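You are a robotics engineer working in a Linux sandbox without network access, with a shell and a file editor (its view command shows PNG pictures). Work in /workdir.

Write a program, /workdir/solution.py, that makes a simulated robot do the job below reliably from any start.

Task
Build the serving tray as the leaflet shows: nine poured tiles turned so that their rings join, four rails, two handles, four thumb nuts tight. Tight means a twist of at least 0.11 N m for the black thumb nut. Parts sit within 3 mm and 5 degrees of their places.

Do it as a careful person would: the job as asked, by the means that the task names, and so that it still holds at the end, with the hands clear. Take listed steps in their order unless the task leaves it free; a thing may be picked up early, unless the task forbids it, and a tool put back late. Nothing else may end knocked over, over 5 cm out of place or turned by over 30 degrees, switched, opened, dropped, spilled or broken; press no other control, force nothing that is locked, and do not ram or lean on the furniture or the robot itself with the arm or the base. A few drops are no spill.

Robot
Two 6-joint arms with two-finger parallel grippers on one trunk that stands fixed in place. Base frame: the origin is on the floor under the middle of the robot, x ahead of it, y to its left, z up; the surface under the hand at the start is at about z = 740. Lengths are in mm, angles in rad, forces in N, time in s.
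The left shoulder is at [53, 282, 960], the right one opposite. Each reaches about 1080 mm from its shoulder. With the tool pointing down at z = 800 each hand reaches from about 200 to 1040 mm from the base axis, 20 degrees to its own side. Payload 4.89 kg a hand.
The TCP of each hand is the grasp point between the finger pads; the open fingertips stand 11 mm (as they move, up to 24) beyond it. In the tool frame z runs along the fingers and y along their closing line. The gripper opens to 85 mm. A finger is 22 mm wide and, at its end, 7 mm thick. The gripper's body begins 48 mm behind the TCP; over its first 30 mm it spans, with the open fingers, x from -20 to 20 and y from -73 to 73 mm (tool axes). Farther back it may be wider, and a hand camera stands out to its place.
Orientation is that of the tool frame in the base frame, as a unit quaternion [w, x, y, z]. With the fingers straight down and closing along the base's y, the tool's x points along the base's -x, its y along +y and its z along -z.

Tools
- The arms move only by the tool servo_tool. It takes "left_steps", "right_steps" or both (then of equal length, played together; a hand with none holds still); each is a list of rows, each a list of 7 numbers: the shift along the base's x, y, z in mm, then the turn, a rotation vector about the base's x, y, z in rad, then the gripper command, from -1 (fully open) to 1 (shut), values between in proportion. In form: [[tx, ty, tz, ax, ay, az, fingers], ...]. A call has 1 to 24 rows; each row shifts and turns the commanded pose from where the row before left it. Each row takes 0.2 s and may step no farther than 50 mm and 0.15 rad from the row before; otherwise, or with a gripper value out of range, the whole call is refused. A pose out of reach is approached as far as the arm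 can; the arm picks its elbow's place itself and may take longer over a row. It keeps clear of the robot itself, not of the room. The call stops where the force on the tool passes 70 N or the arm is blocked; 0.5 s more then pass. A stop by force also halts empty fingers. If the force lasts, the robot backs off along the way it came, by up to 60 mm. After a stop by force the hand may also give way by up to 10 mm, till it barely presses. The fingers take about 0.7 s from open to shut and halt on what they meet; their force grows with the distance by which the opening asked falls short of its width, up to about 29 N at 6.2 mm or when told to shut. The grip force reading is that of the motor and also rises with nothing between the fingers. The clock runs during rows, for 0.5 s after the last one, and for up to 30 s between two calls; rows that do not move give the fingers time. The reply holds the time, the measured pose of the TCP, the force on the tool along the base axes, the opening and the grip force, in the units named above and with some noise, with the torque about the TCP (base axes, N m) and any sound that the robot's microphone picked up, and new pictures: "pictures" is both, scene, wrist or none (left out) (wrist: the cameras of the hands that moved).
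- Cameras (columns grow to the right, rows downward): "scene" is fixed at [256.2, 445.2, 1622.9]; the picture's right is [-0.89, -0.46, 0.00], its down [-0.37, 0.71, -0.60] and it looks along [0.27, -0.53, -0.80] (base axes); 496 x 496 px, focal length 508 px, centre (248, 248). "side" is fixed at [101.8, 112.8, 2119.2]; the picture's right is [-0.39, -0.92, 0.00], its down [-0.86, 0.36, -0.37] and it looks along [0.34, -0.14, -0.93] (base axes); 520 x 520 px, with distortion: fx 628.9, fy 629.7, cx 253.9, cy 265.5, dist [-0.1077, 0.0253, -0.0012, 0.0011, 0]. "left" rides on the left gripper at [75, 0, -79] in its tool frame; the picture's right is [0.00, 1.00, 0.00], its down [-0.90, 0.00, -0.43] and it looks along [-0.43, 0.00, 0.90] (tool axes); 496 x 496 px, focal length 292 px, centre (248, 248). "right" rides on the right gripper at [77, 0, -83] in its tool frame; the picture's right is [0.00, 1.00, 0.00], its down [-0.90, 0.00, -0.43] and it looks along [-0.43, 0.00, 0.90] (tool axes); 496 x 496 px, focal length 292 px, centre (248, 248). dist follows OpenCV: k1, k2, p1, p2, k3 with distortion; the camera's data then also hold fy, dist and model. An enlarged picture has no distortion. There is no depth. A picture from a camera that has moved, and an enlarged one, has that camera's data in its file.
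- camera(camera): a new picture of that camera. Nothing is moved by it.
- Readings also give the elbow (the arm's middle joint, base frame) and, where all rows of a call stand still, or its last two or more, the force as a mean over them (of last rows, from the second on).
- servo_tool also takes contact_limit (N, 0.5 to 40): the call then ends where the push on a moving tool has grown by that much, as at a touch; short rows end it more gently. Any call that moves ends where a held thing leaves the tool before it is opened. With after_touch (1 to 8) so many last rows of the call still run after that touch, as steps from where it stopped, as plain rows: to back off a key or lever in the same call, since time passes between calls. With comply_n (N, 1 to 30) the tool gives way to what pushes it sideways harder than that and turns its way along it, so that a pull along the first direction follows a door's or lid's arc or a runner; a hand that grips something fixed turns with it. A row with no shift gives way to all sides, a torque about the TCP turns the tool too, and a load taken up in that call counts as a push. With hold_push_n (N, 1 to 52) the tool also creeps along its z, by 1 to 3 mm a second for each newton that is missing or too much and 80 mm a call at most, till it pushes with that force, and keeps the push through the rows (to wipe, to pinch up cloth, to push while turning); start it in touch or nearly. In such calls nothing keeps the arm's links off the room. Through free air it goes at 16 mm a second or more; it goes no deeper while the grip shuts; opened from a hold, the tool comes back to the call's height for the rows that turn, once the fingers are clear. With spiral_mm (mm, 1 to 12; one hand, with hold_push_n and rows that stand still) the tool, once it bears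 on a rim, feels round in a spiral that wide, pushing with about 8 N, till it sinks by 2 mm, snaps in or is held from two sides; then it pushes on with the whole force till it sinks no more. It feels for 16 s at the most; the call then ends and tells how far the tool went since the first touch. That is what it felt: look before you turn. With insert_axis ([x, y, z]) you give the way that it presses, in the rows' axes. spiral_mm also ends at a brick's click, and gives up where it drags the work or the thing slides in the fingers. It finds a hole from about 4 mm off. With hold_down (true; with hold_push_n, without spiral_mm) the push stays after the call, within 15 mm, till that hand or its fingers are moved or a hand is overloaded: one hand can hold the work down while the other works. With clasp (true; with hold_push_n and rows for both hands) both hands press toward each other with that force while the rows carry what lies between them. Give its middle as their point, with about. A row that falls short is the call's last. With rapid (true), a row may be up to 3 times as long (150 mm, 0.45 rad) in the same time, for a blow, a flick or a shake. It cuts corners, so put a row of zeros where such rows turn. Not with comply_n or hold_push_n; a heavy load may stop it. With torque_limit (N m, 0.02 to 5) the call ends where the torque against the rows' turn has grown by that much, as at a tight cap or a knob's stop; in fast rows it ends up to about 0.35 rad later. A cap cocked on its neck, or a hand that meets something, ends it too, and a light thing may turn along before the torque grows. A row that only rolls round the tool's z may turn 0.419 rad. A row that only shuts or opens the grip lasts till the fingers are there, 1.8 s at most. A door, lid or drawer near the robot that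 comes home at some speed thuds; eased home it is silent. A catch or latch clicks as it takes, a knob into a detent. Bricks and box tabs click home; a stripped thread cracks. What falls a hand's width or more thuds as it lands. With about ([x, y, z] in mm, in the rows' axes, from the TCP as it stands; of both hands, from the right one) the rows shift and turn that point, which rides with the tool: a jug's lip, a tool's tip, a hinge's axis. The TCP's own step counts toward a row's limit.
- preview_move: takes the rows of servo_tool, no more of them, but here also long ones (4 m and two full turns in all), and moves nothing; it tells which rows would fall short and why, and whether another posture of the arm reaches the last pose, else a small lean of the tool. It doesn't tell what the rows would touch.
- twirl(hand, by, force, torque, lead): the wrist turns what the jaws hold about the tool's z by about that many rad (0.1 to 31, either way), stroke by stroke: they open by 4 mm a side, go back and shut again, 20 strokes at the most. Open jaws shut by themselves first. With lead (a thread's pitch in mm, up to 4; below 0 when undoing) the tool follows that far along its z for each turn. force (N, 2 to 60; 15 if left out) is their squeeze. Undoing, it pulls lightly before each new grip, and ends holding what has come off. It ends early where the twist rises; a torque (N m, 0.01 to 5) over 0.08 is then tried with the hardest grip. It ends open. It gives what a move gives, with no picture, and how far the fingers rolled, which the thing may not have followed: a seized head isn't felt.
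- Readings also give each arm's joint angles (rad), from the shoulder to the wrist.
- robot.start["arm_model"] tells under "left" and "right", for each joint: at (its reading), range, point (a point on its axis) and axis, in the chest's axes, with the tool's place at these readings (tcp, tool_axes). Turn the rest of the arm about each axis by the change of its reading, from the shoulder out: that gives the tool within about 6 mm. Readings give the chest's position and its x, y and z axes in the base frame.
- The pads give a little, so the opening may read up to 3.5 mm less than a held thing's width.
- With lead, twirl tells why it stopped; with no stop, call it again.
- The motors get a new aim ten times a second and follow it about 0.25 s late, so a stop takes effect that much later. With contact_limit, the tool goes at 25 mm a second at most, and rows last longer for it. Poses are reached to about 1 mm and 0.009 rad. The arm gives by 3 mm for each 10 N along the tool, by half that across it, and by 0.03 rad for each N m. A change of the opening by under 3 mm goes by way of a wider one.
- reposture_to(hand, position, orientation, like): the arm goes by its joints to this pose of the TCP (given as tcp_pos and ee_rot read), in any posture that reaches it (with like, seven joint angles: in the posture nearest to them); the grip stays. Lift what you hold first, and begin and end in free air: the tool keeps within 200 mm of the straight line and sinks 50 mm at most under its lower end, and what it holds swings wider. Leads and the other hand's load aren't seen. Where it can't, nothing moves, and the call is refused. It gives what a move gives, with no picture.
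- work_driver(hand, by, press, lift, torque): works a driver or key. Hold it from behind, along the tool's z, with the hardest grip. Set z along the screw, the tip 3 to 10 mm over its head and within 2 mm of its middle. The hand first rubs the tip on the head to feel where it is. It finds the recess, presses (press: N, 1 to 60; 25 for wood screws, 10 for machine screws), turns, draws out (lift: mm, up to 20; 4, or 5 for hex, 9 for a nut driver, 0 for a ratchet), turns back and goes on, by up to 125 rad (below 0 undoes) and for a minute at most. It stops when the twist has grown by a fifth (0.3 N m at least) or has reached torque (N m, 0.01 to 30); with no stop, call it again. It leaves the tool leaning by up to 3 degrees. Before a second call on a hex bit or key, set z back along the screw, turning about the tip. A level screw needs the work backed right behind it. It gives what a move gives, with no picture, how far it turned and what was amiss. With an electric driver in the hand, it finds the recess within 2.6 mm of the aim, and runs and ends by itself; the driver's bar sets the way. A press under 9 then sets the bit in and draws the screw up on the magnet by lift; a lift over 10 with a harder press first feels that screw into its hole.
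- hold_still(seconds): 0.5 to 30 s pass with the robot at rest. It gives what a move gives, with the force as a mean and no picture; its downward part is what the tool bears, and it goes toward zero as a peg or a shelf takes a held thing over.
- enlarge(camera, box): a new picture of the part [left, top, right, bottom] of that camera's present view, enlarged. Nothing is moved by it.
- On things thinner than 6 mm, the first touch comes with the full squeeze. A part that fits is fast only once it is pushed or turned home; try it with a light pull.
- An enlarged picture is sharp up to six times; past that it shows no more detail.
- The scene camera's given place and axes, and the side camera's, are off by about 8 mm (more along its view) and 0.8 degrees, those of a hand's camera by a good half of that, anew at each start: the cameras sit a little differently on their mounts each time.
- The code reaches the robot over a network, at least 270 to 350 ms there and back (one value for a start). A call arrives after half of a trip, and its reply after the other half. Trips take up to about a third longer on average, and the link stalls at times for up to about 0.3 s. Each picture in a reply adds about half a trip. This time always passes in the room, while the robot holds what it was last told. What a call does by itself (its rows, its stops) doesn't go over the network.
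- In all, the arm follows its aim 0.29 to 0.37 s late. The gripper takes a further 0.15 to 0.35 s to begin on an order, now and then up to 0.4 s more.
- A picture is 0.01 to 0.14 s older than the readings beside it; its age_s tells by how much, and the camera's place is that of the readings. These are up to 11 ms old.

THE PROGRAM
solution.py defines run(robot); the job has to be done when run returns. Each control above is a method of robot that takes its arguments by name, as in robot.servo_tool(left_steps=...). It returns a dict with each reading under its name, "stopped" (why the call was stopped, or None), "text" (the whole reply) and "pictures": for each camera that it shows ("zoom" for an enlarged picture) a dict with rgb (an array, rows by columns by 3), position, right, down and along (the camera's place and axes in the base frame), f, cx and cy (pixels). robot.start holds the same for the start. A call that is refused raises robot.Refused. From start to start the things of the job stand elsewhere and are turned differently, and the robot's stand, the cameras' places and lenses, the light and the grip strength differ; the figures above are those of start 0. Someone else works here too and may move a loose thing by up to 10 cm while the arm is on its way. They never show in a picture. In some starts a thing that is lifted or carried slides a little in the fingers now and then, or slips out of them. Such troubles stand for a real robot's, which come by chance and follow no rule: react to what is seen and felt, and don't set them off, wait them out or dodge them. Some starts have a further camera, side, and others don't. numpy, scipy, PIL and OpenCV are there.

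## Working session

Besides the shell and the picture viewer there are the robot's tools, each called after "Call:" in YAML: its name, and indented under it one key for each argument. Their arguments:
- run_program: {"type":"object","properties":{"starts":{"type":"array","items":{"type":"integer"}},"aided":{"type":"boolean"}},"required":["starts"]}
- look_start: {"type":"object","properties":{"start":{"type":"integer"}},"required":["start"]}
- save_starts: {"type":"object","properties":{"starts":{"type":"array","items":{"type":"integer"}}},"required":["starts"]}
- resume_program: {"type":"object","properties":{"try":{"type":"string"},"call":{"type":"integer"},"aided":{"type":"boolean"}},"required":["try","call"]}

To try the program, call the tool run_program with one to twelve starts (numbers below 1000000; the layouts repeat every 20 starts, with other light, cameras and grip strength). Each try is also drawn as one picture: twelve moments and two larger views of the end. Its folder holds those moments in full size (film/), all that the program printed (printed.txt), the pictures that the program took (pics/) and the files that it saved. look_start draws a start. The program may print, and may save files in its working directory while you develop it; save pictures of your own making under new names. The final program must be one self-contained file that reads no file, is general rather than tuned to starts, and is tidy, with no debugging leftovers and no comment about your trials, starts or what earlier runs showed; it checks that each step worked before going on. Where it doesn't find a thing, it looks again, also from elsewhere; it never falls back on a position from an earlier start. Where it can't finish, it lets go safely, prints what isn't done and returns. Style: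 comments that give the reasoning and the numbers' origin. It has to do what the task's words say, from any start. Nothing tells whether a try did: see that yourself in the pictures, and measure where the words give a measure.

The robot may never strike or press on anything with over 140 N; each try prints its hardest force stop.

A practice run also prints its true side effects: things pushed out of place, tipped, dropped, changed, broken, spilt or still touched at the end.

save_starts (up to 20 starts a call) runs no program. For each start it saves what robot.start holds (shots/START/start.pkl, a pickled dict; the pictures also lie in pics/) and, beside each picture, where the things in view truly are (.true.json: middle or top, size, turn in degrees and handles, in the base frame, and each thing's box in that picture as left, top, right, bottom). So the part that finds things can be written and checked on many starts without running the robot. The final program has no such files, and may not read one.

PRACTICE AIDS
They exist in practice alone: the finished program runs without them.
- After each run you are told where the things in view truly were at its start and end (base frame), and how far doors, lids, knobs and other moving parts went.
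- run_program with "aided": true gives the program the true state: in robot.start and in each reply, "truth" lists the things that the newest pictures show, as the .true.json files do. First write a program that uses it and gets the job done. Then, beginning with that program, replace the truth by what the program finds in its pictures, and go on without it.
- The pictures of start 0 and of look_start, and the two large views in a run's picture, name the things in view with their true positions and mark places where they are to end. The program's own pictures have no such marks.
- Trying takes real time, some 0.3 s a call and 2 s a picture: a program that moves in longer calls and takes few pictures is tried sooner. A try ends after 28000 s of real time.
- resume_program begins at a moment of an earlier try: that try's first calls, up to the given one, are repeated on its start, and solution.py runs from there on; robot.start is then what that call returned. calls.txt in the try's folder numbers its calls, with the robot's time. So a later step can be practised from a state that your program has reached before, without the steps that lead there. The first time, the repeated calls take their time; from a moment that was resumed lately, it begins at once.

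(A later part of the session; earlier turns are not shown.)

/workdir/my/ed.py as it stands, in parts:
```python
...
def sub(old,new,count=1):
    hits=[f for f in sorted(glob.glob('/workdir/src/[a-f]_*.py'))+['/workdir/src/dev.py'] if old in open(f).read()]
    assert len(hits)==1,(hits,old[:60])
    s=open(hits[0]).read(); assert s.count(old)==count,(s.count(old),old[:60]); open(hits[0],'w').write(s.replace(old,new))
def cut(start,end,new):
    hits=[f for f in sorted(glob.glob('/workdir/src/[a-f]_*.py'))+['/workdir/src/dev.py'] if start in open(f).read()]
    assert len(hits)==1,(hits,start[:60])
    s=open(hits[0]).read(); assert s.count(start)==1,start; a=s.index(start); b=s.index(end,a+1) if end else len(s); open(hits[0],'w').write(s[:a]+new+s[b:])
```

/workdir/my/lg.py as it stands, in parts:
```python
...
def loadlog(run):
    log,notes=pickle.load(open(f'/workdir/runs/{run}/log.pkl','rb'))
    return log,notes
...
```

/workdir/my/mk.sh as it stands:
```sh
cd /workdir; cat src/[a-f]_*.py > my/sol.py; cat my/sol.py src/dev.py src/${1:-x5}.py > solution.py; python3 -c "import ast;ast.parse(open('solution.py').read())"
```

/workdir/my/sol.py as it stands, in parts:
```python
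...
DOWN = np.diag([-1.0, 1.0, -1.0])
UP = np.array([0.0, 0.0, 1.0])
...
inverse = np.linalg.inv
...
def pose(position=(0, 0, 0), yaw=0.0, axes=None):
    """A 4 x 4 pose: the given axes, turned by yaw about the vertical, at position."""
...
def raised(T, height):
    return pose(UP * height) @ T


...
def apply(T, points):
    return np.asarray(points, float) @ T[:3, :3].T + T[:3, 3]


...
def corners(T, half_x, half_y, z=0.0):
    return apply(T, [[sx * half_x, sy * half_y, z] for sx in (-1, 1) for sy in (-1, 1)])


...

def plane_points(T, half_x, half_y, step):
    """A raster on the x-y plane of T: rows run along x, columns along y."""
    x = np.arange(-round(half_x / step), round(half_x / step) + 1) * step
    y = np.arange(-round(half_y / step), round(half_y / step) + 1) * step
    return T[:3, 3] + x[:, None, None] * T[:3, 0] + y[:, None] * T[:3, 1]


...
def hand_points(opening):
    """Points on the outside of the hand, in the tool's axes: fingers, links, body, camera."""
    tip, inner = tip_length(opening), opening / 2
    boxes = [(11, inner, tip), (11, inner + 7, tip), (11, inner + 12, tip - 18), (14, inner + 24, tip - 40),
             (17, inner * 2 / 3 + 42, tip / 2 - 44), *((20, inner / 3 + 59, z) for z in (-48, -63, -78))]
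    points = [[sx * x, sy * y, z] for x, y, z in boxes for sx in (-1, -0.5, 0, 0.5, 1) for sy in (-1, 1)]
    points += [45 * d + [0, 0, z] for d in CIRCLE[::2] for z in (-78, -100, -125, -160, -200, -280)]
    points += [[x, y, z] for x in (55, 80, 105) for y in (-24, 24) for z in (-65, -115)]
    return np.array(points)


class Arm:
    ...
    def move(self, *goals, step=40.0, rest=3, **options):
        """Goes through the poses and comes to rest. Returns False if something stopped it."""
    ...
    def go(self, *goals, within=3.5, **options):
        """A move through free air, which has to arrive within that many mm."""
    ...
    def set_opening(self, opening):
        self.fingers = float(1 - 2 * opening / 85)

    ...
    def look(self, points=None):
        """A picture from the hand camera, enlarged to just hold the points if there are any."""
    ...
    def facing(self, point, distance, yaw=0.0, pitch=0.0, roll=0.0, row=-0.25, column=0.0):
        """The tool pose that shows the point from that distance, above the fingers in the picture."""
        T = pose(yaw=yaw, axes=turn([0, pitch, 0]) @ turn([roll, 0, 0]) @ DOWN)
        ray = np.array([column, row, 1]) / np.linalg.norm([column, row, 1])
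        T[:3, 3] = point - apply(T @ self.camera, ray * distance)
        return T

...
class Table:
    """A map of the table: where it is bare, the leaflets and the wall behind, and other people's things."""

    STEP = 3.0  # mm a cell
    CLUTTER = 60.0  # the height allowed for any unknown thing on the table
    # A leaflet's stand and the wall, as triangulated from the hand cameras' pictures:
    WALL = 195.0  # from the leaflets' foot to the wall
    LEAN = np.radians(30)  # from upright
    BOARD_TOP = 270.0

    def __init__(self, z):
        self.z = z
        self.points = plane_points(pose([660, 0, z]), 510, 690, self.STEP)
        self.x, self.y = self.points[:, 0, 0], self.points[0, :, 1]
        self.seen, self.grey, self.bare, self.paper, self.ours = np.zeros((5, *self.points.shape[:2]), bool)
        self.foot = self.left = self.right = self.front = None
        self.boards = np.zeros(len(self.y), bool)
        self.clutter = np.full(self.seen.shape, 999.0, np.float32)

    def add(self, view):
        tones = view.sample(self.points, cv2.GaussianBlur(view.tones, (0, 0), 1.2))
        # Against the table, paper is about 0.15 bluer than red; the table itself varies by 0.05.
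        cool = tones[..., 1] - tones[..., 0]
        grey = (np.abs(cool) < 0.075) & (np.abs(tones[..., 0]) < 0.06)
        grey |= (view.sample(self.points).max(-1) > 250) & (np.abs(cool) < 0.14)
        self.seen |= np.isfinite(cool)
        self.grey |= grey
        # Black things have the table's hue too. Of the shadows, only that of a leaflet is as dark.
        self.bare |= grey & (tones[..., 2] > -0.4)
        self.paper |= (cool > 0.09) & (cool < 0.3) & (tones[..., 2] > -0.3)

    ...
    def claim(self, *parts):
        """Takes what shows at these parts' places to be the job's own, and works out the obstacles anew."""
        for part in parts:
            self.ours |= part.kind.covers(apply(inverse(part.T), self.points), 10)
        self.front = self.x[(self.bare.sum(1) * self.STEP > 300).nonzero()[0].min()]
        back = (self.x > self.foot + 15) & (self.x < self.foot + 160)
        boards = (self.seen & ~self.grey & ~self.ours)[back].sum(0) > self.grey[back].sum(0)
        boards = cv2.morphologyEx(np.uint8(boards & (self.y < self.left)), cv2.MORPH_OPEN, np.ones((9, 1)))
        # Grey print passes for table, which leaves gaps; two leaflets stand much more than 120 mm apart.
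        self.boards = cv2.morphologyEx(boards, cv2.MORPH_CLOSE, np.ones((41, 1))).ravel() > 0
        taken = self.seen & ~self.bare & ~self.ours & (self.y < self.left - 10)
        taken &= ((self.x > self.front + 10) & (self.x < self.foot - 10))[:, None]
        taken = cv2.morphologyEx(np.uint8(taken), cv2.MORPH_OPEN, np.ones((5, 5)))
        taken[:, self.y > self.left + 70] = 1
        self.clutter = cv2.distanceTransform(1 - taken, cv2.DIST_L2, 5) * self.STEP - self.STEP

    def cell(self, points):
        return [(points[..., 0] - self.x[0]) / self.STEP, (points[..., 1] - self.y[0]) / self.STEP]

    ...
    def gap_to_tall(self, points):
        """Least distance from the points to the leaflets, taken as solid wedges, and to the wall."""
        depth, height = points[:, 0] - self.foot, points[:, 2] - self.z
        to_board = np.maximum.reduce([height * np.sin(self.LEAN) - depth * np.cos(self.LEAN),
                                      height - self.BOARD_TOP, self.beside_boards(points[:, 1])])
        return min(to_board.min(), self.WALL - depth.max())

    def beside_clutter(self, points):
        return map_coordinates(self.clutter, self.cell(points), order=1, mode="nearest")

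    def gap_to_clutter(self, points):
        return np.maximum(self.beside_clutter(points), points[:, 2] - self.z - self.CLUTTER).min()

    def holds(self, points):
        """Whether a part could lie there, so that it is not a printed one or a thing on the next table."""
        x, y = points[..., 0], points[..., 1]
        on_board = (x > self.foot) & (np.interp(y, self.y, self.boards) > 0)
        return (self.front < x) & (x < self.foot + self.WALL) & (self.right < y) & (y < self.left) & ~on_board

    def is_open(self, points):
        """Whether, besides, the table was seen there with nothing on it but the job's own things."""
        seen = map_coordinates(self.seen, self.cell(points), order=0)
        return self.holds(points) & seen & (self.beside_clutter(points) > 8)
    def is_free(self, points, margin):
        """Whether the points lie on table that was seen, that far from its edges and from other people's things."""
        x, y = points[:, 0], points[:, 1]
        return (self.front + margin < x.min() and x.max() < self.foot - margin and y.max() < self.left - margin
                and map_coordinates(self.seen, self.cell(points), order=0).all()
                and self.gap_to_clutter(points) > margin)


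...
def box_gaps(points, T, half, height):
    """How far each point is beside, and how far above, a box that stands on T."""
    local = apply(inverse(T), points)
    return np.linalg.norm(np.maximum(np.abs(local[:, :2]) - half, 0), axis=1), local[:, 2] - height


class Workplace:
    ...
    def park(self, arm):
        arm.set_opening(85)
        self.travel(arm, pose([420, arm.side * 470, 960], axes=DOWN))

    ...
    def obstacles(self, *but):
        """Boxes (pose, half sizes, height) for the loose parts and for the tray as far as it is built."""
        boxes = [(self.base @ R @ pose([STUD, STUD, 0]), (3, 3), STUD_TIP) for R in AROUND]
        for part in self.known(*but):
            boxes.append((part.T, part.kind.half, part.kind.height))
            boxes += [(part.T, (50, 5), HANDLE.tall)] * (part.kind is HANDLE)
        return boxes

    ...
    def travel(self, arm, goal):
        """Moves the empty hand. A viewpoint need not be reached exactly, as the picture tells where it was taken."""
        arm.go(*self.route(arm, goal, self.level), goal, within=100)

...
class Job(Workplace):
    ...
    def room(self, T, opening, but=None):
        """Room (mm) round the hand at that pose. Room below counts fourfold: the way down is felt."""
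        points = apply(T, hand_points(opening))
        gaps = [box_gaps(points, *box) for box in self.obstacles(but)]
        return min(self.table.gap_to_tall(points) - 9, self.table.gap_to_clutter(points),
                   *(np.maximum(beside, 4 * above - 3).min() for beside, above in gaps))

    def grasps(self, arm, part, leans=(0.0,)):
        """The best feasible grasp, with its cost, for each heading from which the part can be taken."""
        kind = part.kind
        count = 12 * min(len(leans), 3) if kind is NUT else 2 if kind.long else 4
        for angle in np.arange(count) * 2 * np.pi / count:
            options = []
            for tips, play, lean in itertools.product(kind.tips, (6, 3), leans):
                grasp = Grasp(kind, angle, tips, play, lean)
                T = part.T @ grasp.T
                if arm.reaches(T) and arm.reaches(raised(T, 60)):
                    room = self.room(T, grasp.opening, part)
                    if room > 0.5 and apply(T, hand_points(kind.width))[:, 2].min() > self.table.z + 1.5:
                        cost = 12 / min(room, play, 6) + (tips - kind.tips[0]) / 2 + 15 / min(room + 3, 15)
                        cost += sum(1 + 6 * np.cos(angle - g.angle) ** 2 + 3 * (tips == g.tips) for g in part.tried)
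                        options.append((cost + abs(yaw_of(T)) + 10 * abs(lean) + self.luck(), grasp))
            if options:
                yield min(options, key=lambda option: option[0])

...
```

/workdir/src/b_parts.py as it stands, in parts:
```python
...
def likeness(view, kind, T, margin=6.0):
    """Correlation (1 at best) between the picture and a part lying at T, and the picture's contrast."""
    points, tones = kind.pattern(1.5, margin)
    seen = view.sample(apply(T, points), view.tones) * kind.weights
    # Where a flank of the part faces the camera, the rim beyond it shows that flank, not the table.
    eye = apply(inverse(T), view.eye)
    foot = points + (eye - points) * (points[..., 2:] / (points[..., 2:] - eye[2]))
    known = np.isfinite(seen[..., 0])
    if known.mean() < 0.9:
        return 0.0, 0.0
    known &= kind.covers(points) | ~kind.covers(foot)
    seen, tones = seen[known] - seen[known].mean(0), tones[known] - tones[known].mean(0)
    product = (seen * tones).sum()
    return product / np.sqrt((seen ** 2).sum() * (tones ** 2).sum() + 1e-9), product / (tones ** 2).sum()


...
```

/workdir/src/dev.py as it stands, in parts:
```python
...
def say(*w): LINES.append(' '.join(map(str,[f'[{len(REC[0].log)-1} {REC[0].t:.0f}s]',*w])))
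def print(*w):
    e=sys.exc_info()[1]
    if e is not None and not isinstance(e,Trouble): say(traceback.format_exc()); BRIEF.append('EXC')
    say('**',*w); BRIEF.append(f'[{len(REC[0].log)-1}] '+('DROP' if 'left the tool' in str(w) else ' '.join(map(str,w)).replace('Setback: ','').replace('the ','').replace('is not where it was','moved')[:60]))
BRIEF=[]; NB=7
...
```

View /workdir/my/o.png

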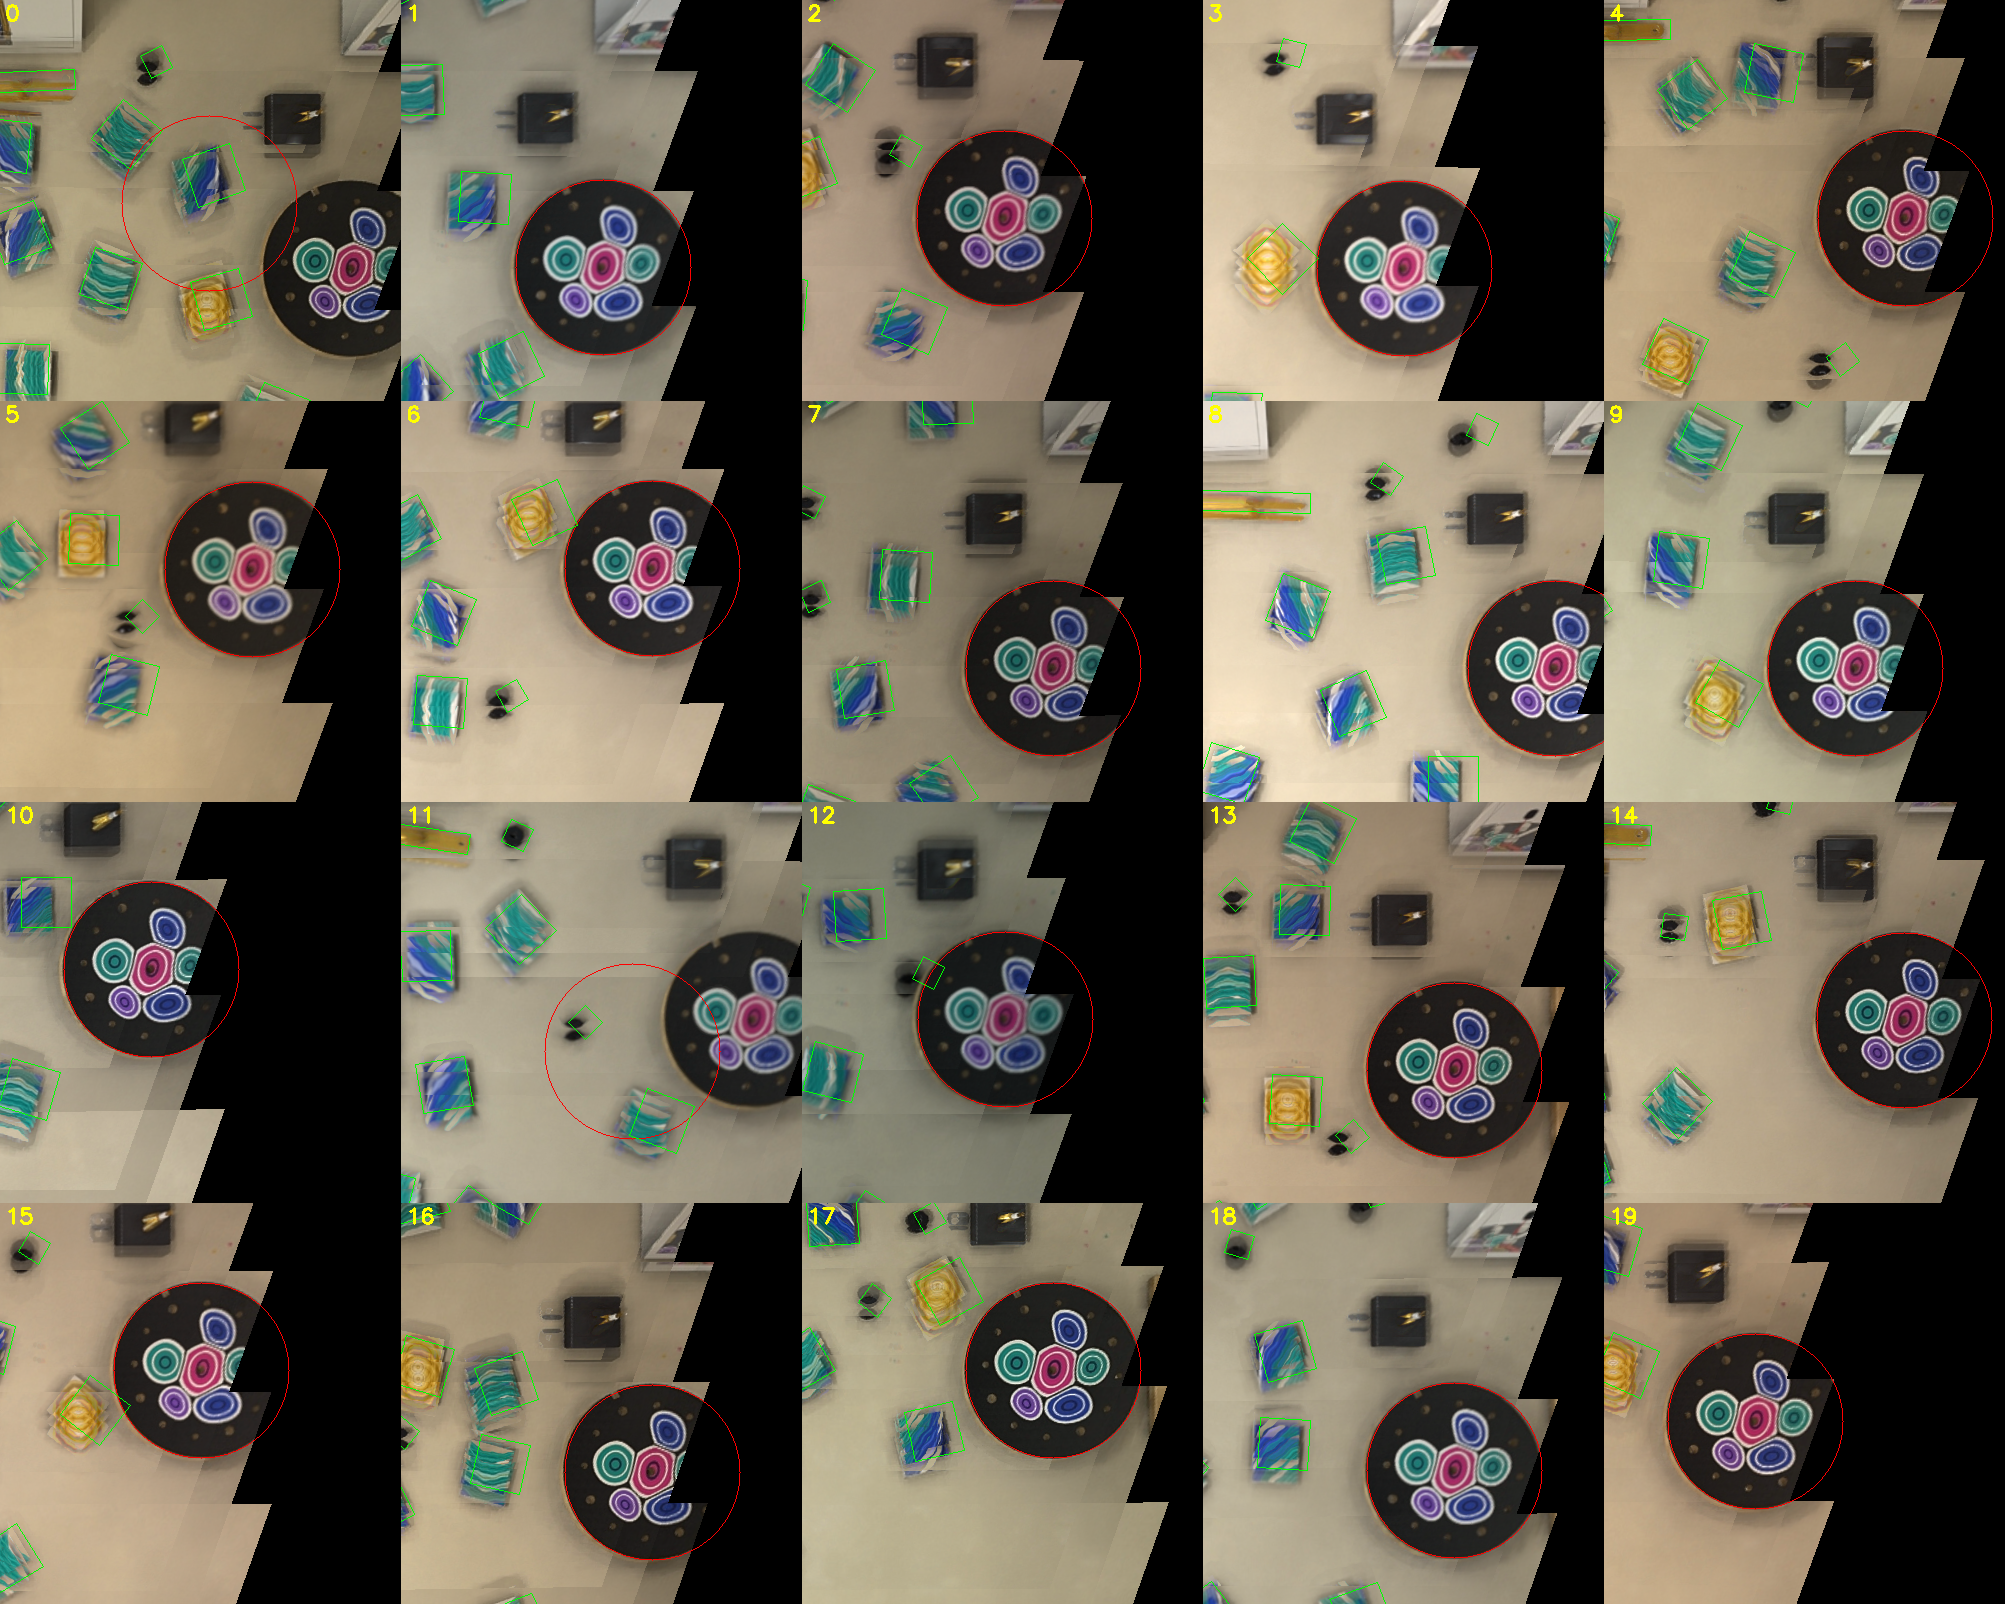

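```bash
cd /workdir; cat > /tmp/t11.py <<'E'
import sys; sys.path.insert(0,'/workdir/my')
from offline import *
log,notes=loadlog('023_start92')
for i in range(99,104):
    n,kw,r=log[i]
    if 'right_tcp_pos' in r: print(i,n,r['right_tcp_pos'],r['right_wrist_force'],r.get('right_mean force'),r['right_moment'],r['right_grip_width'],r['stopped'], [l for l in r['text'].split('\n') if 'ound' in l or 'hear' in l])
print(np.array(log[100][1]['right_steps']).round(2))
E
python3 /tmp/t11.py; grep -A12 "PICK middle" runs/021_start75/dev.txt | cut -c1-200 | head -40; python3 my/show.py 3 500 023_start92:101,106,140
```

```text
99 servo_tool [420.6, -468.6, 959.8] [0.3, 0.0, -0.2] [0.28, 0.13, -0.14] [0.03, 0.02, -0.02] 85.2 None []
100 servo_tool [668.7, -324.5, 801.6] [0.5, 1.3, 0.1] [0.63, 0.17, 0.1] [0.0, -0.01, -0.04] 35.7 None []
102 servo_tool [668.4, -324.3, 859.4] [-0.1, -0.5, -0.2] [-0.29, 0.24, 0.49] [-0.03, -0.01, -0.03] 35.7 None []
103 servo_tool [678.9, 93.1, 904.7] [-0.1, 0.7, 0.0] [-0.28, 0.53, 0.42] [-0.02, 0.01, 0.0] 85.3 None []
[[  0.     0.     0.     0.     0.     0.     0.15]
 [  0.     0.     0.     0.     0.     0.     0.15]
 [ 31.23  17.98 -12.48   0.     0.     0.14   0.15]
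 [ 31.23  17.98 -12.48   0.     0.     0.14   0.15]
 [ 31.23  17.98 -12.48   0.     0.     0.14   0.15]
 [ 31.23  17.98 -12.48   0.     0.     0.14   0.15]
 [ 31.23  17.98 -12.48   0.     0.     0.14   0.15]
 [ 31.23  17.98 -12.48   0.     0.     0.14   0.15]
 [ 31.23  17.98 -12.48   0.     0.     0.14   0.15]
 [ 31.23  17.98 -12.48   0.     0.     0.14   0.15]
 [  0.     0.   -29.09   0.     0.     0.     0.15]
 [  0.     0.   -29.09   0.     0.     0.     0.15]
 [  0.     0.     0.     0.     0.     0.     0.15]
 [  0.     0.     0.     0.     0.     0.     0.15]
 [  0.     0.     0.     0.     0.     0.     0.15]]
[66 171s] PICK middle tile right [ 634. -294.  740.] yaw -38 tilt 0 tips 2.5 open 62 room 16.0
[68 177s]     rim pick middle tile [-1.2 -0.3  0. ] [-0.  -0.  -0.7] g0.98 like 0.68
[70 181s]     move close_on free off [1.  0.7 0.7] F [0.03 0.39 0.2 ] M [-0.01 -0.03 -0.03] w 62.6
[71 183s]     picked w 49.9 [ 0.33  0.   24.15]
[71 183s]   line_up [0. 0. 0.] yaw -5 h 5.4
[72 187s]     move go STOP ow 13 (right hand): the held thing left the tool; the commanded off [ -46.1 -202.8    8.6] F [ 0.7 -0.1  0.5] M [ 0.06 -0.02 -0.01] w 0.1
[72 187s] ** Setback: the right arm was stopped (stopped in row 13 (right hand): the held thing left the tool; the commanded pose is now the measured one).
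[72 187s]   RECOVER
[73 189s]     move free_hand free off [-0.6 -0.2  0.5] F [ 0.09  0.03 -0.09] M [-0.01  0.    0.04] w 0.1
[76 196s]     climb look_at_base base [0. 0. 0.] [0. 0. 0.] 0.76
[76 196s]     ribs look_at_base 1 [0.1 0.2 0. ] [0. 0. 0.] n 48 
[76 196s]   SEARCH
[78 200s]   EXAMINE
--
[86 218s] PICK middle tile right [ 652. -199.  747.] yaw -30 tilt 13 tips 2.5 open 62 room 11.3
[88 224s]     rim pick middle tile [-0.5  0.   0. ] [ 0. -0.  0.] g0.98 like 0.69
[90 228s]     move close_on free off [ 0.1 -0.  -0.1] F [ 0.09 -0.22 -0.18] M [-0.01  0.01  0.  ] w 62.6
[91 231s]     picked w 50.0 [ 0.13  0.   23.39]
[91 231s]   line_up [0. 0. 0.] yaw -5 h 5.4
[93 236s]     rim check_hold middle tile [ 0.3 -0.5 -0.2] [ 0.  -0.2 -0.2] g0.93 
[93 236s]     rim check_hold middle tile [ 3.3  0.  -0.8] [ 0.  -7.1 -0.3] g0.80 
[95 240s]     settled 0.41 calls 1
[96 241s]     move lay_tile STOP ow 4 (right hand): the force on the tool changed by as much as  off [0.1 1.3 3.8] F [-0.8 -1.  -0.1] M [ 0.   -0.04 -0.01] w 50.0
[101 249s]     climb look_at_base base [ 1. -0.  0.] [ 0.  0. -0.] 0.81
[101 249s]     ribs look_at_base 1 [-0.8  0.1  0. ] [0. 0. 0.] n 40 
[101 249s]     rim sits middle tile [-0.8  0.2  1.4] [-0.1  0.1 -0. ] g0.99 like 0.60
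[101 249s]     misfit [0.9 1.5]
```

View /workdir/runs/024_start92/pics/000_scene.png

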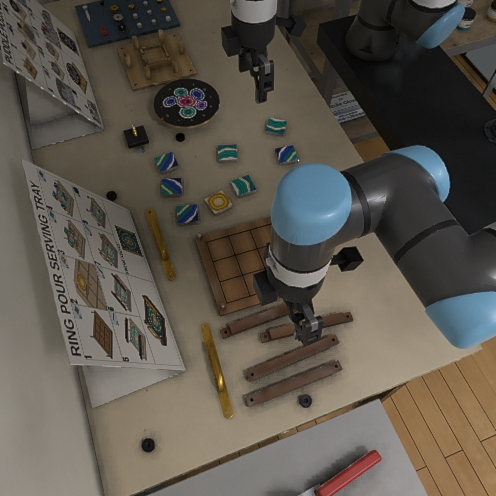

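```bash
cd /workdir; cat > src/x12.py <<'E'
# dev: feel the raised dial and look under it
def experiment(robot):
    job=JOB[0]=Job(robot)
    arm=job.arms[1]; job.park(job.arms[0]); c=np.array([624.,-402,786.5])
    for roll in (-0.9,0.9):
        T=arm.facing(c-30*UP,260,pitch=0.1,roll=roll)
        if T[1,3]>-402:
            job.travel(arm,T); arm.look(); arm.look(corners(pose(c),100,100,-30))
    T=arm.facing(c-30*UP,260,pitch=-0.8); job.travel(arm,T); arm.look()
    arm.set_opening(0)
    for ang in (90,135,60):
      for r in (92,86,80,70):
        d=np.array([np.cos(np.radians(ang)),np.sin(np.radians(ang)),0])
        T=pose(c+d*(r+11)+UP*24,np.radians(ang)-np.pi,DOWN) if ang>=90 else pose(c+d*(r+11)+UP*24,np.radians(ang),DOWN)
        job.travel(arm,raised(T,10))
        free=arm.move(raised(T,-14),step=2,contact_limit=2)
        say('probe',ang,r,'free',free,'tip z',round(arm.T[2,3]-23.9,1),arm.force); BRIEF.append(f'{ang}/{r}:{free} {arm.T[2,3]-23.9:.1f}')
        arm.go(raised(T,10))
        if not free: break
    job.travel(arm,arm.facing(c,300)); arm.look()
NB=30
E
sh my/mk.sh x12
```

```text
(no output)
```

Call:
run_program:
  starts: [92]

```text
start 92: the program ran to its end; ended at 124 s after 44 calls; force stops 0; side effects: none; picture: runs/025_start92/film.png
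truly, at the start (base frame, mm): 
truly, at the end (base frame, mm): 
left to do: 19 | 90/92:True 771.7 90/86:True 772.2 90/80:True 772.1 90/70:True 772.5 135/92:True 773.1 135/86:True 773.2 135/80:True 773.0 135/70:True 773.7 60/92:True 772.6 60/86:True 773.3 60/80:True 773.7 60/70:True 772.0
```

```bash
cd /workdir; cat runs/025_start92/dev.txt | cut -c1-200; python3 my/show.py 2 700 025_start92:0-44
```

```text
[8 23s]     move experiment free off [ 0.3 -0.4 -0.9] F [0.08 0.12 0.07] M [ 0.04 -0.02 -0.01] w 0.0
[8 23s] probe 90 92 free True tip z 771.7 [0.08 0.12 0.07]
[11 31s]     move experiment free off [ 0.4  0.2 -0.4] F [0.2  0.21 0.52] M [0.02 0.   0.03] w 0.0
[11 31s] probe 90 86 free True tip z 772.2 [0.2  0.21 0.52]
[14 39s]     move experiment free off [-0.4 -0.1 -0.5] F [-0.01 -0.13  0.5 ] M [-0.01 -0.02 -0.01] w 0.0
[14 39s] probe 90 80 free True tip z 772.1 [-0.01 -0.13  0.5 ]
[17 48s]     move experiment free off [ 0.1  0.7 -0.1] F [0.   0.13 0.41] M [ 0.02  0.   -0.02] w 0.0
[17 48s] probe 90 70 free True tip z 772.5 [0.   0.13 0.41]
[20 57s]     move experiment free off [-0.2 -0.5  0.5] F [-0.14  0.16 -0.16] M [-0.01 -0.05 -0.01] w 0.0
[20 57s] probe 135 92 free True tip z 773.1 [-0.14  0.16 -0.16]
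[23 65s]     move experiment free off [ 0.2 -0.8  0.6] F [-0.49  0.02  0.56] M [-0.01 -0.01 -0.01] w 0.0
[23 65s] probe 135 86 free True tip z 773.2 [-0.49  0.02  0.56]
[26 74s]     move experiment free off [ 0.5 -0.   0.4] F [-0.25  0.38  0.4 ] M [0.   0.01 0.02] w 0.0
[26 74s] probe 135 80 free True tip z 773.0 [-0.25  0.38  0.4 ]
[29 82s]     move experiment free off [-0.   0.4  1.1] F [ 0.04 -0.09  0.68] M [ 0.   -0.04  0.02] w 0.0
[29 82s] probe 135 70 free True tip z 773.7 [ 0.04 -0.09  0.68]
[32 92s]     move experiment free off [ 0.7 -0.1  0. ] F [-0.21 -0.14  0.07] M [0.02 0.02 0.02] w 0.0
[32 92s] probe 60 92 free True tip z 772.6 [-0.21 -0.14  0.07]
[35 101s]     move experiment free off [ 0.4 -0.   0.7] F [0.2  0.2  0.03] M [-0.01 -0.01 -0.03] w 0.0
[35 101s] probe 60 86 free True tip z 773.3 [0.2  0.2  0.03]
[38 109s]     move experiment free off [-0.3 -0.5  1.1] F [0.11 0.1  0.8 ] M [-0.05  0.01 -0.02] w 0.0
[38 109s] probe 60 80 free True tip z 773.7 [0.11 0.1  0.8 ]
[41 118s]     move experiment free off [ 0.2 -0.1 -0.6] F [0.15 0.09 0.53] M [ 0.01  0.03 -0.01] w 0.0
[41 118s] probe 60 70 free True tip z 772.0 [0.15 0.09 0.53]
```

View /workdir/my/o.png

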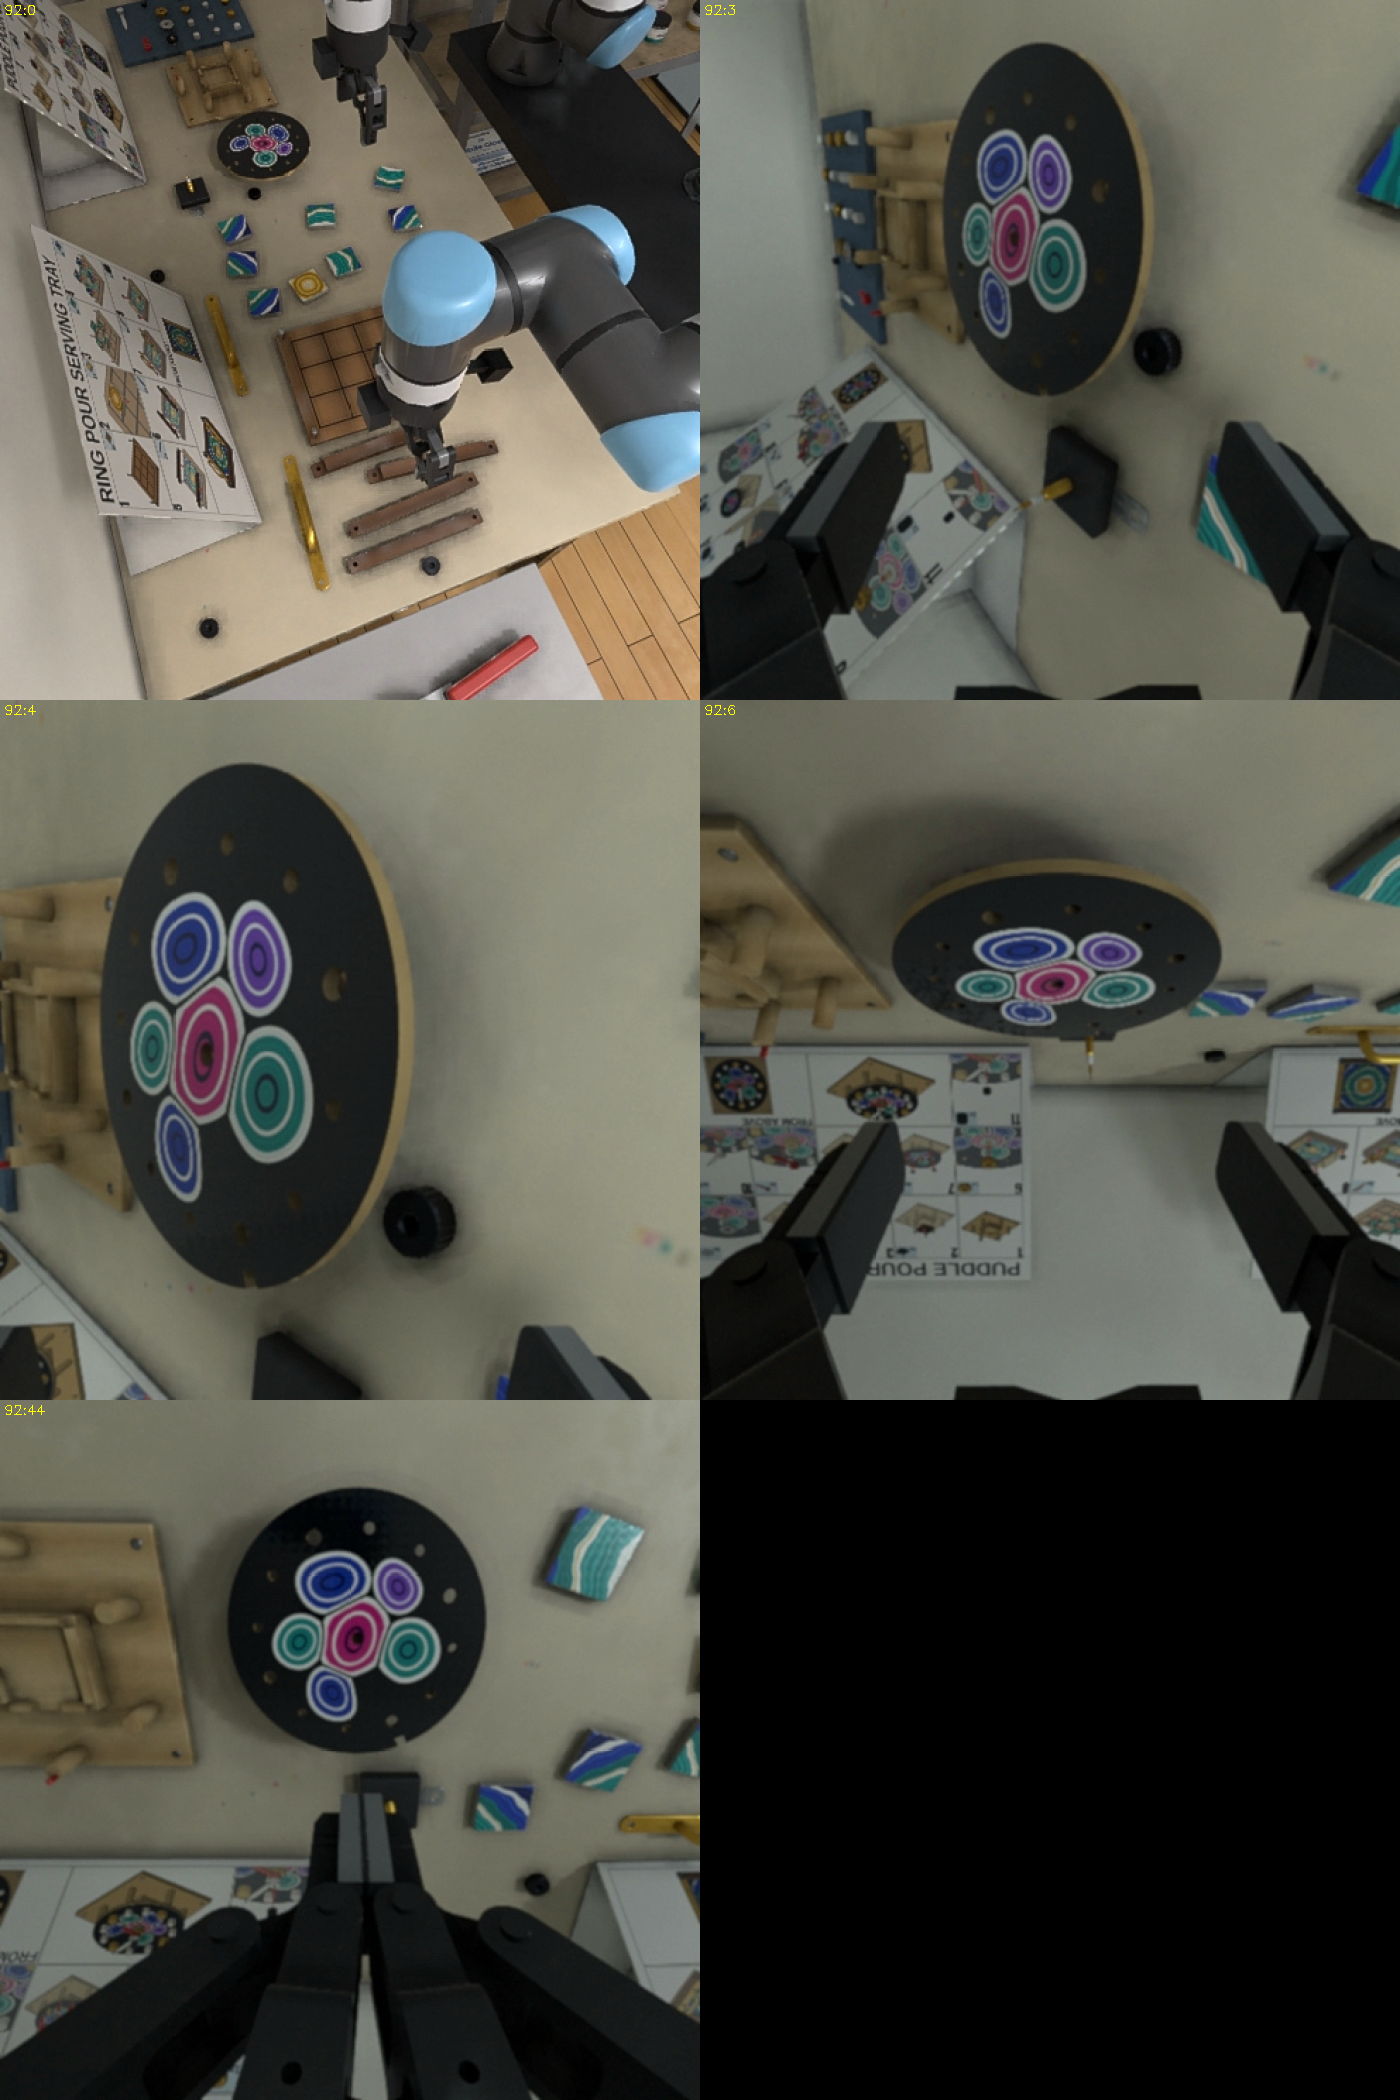

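```bash
cd /workdir; cat my/ed.py; cp -r src /tmp/src_before_hull; cat > /tmp/e1.py <<'E'
import sys; sys.path.insert(0,'/workdir/my'); from ed import *
sub('''    CLUTTER = 60.0  # the height allowed for any unknown thing on the table
''','''    CLUTTER = 60.0  # the height allowed for any unknown thing on the table
    LEVELS = 12.0 * np.arange(5)  # at which such things are mapped: the next kit's dial overhangs at 46 mm
''')
sub('''        self.clutter = np.full(self.seen.shape, 999.0, np.float32)
''','''        self.looks, self.clutter, self.outline = [], None, None
''')
sub('''        self.bare |= grey & (tones[..., 2] > -0.4)
''','''        bare = grey & (tones[..., 2] > -0.4)
        self.bare |= bare
        self.looks.append((view.eye, np.isfinite(cool), bare))
''')
cut('''        taken = self.seen & ~self.bare & ~self.ours''','''    def cell(self, points):''','''        unknown = ~self.ours & (self.y < self.left - 10)
        unknown &= ((self.x > self.front + 10) & (self.x < self.foot - 10))[:, None]
        layers = []
        for height in self.LEVELS:
            # A point is free if any camera saw bare table through it.
            ends = [map_coordinates(np.int8(seen & unknown) - 2 * np.int8(bare),
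                                    self.cell(along_ray(eye, self.points + height * UP, self.z)), order=0)
                    for eye, seen, bare in self.looks]
            taken = (np.max(ends, 0) > 0) & (np.min(ends, 0) == 0).__or__(np.min(ends, 0) > 0)
            taken &= layers[0] < height if layers else True
            taken = cv2.morphologyEx(np.uint8(taken), cv2.MORPH_OPEN, np.ones((5, 5)))
            taken[:, self.y > self.left + 70] = 1
            layers.append(cv2.distanceTransform(1 - taken, cv2.DIST_L2, 5) * self.STEP - self.STEP)
        self.clutter, self.outline = np.array(layers), np.min(layers, 0)

''')
sub('''(np.max(ends, 0) > 0) & (np.min(ends, 0) == 0).__or__(np.min(ends, 0) > 0)''','''(np.max(ends, 0) > 0) & (np.min(ends, 0) >= 0)''')
cut('''    def beside_clutter(self, points):''','''    def holds(self, points):''','''    def beside_clutter(self, points):
        """How far the points are from other people's things, as seen from straight above."""
        return map_coordinates(self.outline, self.cell(points), order=1, mode="nearest")

    def gaps_to_clutter(self, points):
        """How far they are from these things at their own heights."""
        height = points[..., 2] - self.z
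        beside = map_coordinates(self.clutter, [height / self.LEVELS[1], *self.cell(points)], order=1, mode="nearest")
        return np.maximum(beside, height - self.CLUTTER)

    def hides(self, eye, points):
        """Whether these things may be in the line of sight to each point."""
        return np.any([self.gaps_to_clutter(along_ray(eye, points, self.z + z)) < 1 for z in self.LEVELS], 0)

''')
sub('''                and self.gap_to_clutter(points) > margin)''','''                and self.beside_clutter(points).min() > margin)''')
sub('''def plane_points(T, half_x, half_y, step):''','''def along_ray(eye, points, z):
    """Where the lines from the eye through the points pass that height."""
    return eye + (points - eye) * (z - eye[2]) / (points[..., 2:] - eye[2])


def plane_points(T, half_x, half_y, step):''')
sub('''    eye = apply(inverse(T), view.eye)
    foot = points + (eye - points) * (points[..., 2:] / (points[..., 2:] - eye[2]))
''','''    foot = along_ray(apply(inverse(T), view.eye), points, 0)
''')
sub('''    boxes = [(11, inner, tip), (11, inner + 7, tip), (11, inner + 12, tip - 18), (14, inner + 24, tip - 40),
             (17, inner * 2 / 3 + 42, tip / 2 - 44), *((20, inner / 3 + 59, z) for z in (-48, -63, -78))]''',
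'''    boxes = [(11, inner, tip), (11, inner + 7, tip), (11, inner + 12, tip - 18), (11, inner, tip - 36),
             (14, inner + 24, tip - 40), (17, inner * 2 / 3 + 42, tip / 2 - 44),
             *((20, inner / 3 + 59, z) for z in (-48, -63, -78))]''')
cut('''        """Room (mm) round the hand at that pose.''','''    def grasps(self''','''        """Room (mm) round the hand at that pose and on its way there. Room below counts fourfold, as it is felt."""
        points = apply(T, hand_points(opening))
        gaps = [box_gaps(points, *box) for box in self.obstacles(but)]
        way = np.concatenate([points - back * T[:3, 2] for back in (0, 12, 24, 36)])
        return min(self.table.gap_to_tall(way) - 9, self.table.gaps_to_clutter(way).min(),
                   *(np.maximum(beside, 4 * above - 3).min() for beside, above in gaps))

''')
E
python3 /tmp/e1.py; grep -n "gap_to_clutter" src/*.py
```

```text
import glob
def sub(old,new,count=1):
    hits=[f for f in sorted(glob.glob('/workdir/src/[a-f]_*.py'))+['/workdir/src/dev.py'] if old in open(f).read()]
    assert len(hits)==1,(hits,old[:60])
    s=open(hits[0]).read(); assert s.count(old)==count,(s.count(old),old[:60]); open(hits[0],'w').write(s.replace(old,new))
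def cut(start,end,new):
    hits=[f for f in sorted(glob.glob('/workdir/src/[a-f]_*.py'))+['/workdir/src/dev.py'] if start in open(f).read()]
    assert len(hits)==1,(hits,start[:60])
    s=open(hits[0]).read(); assert s.count(start)==1,start; a=s.index(start); b=s.index(end,a+1) if end else len(s); open(hits[0],'w').write(s[:a]+new+s[b:])
```

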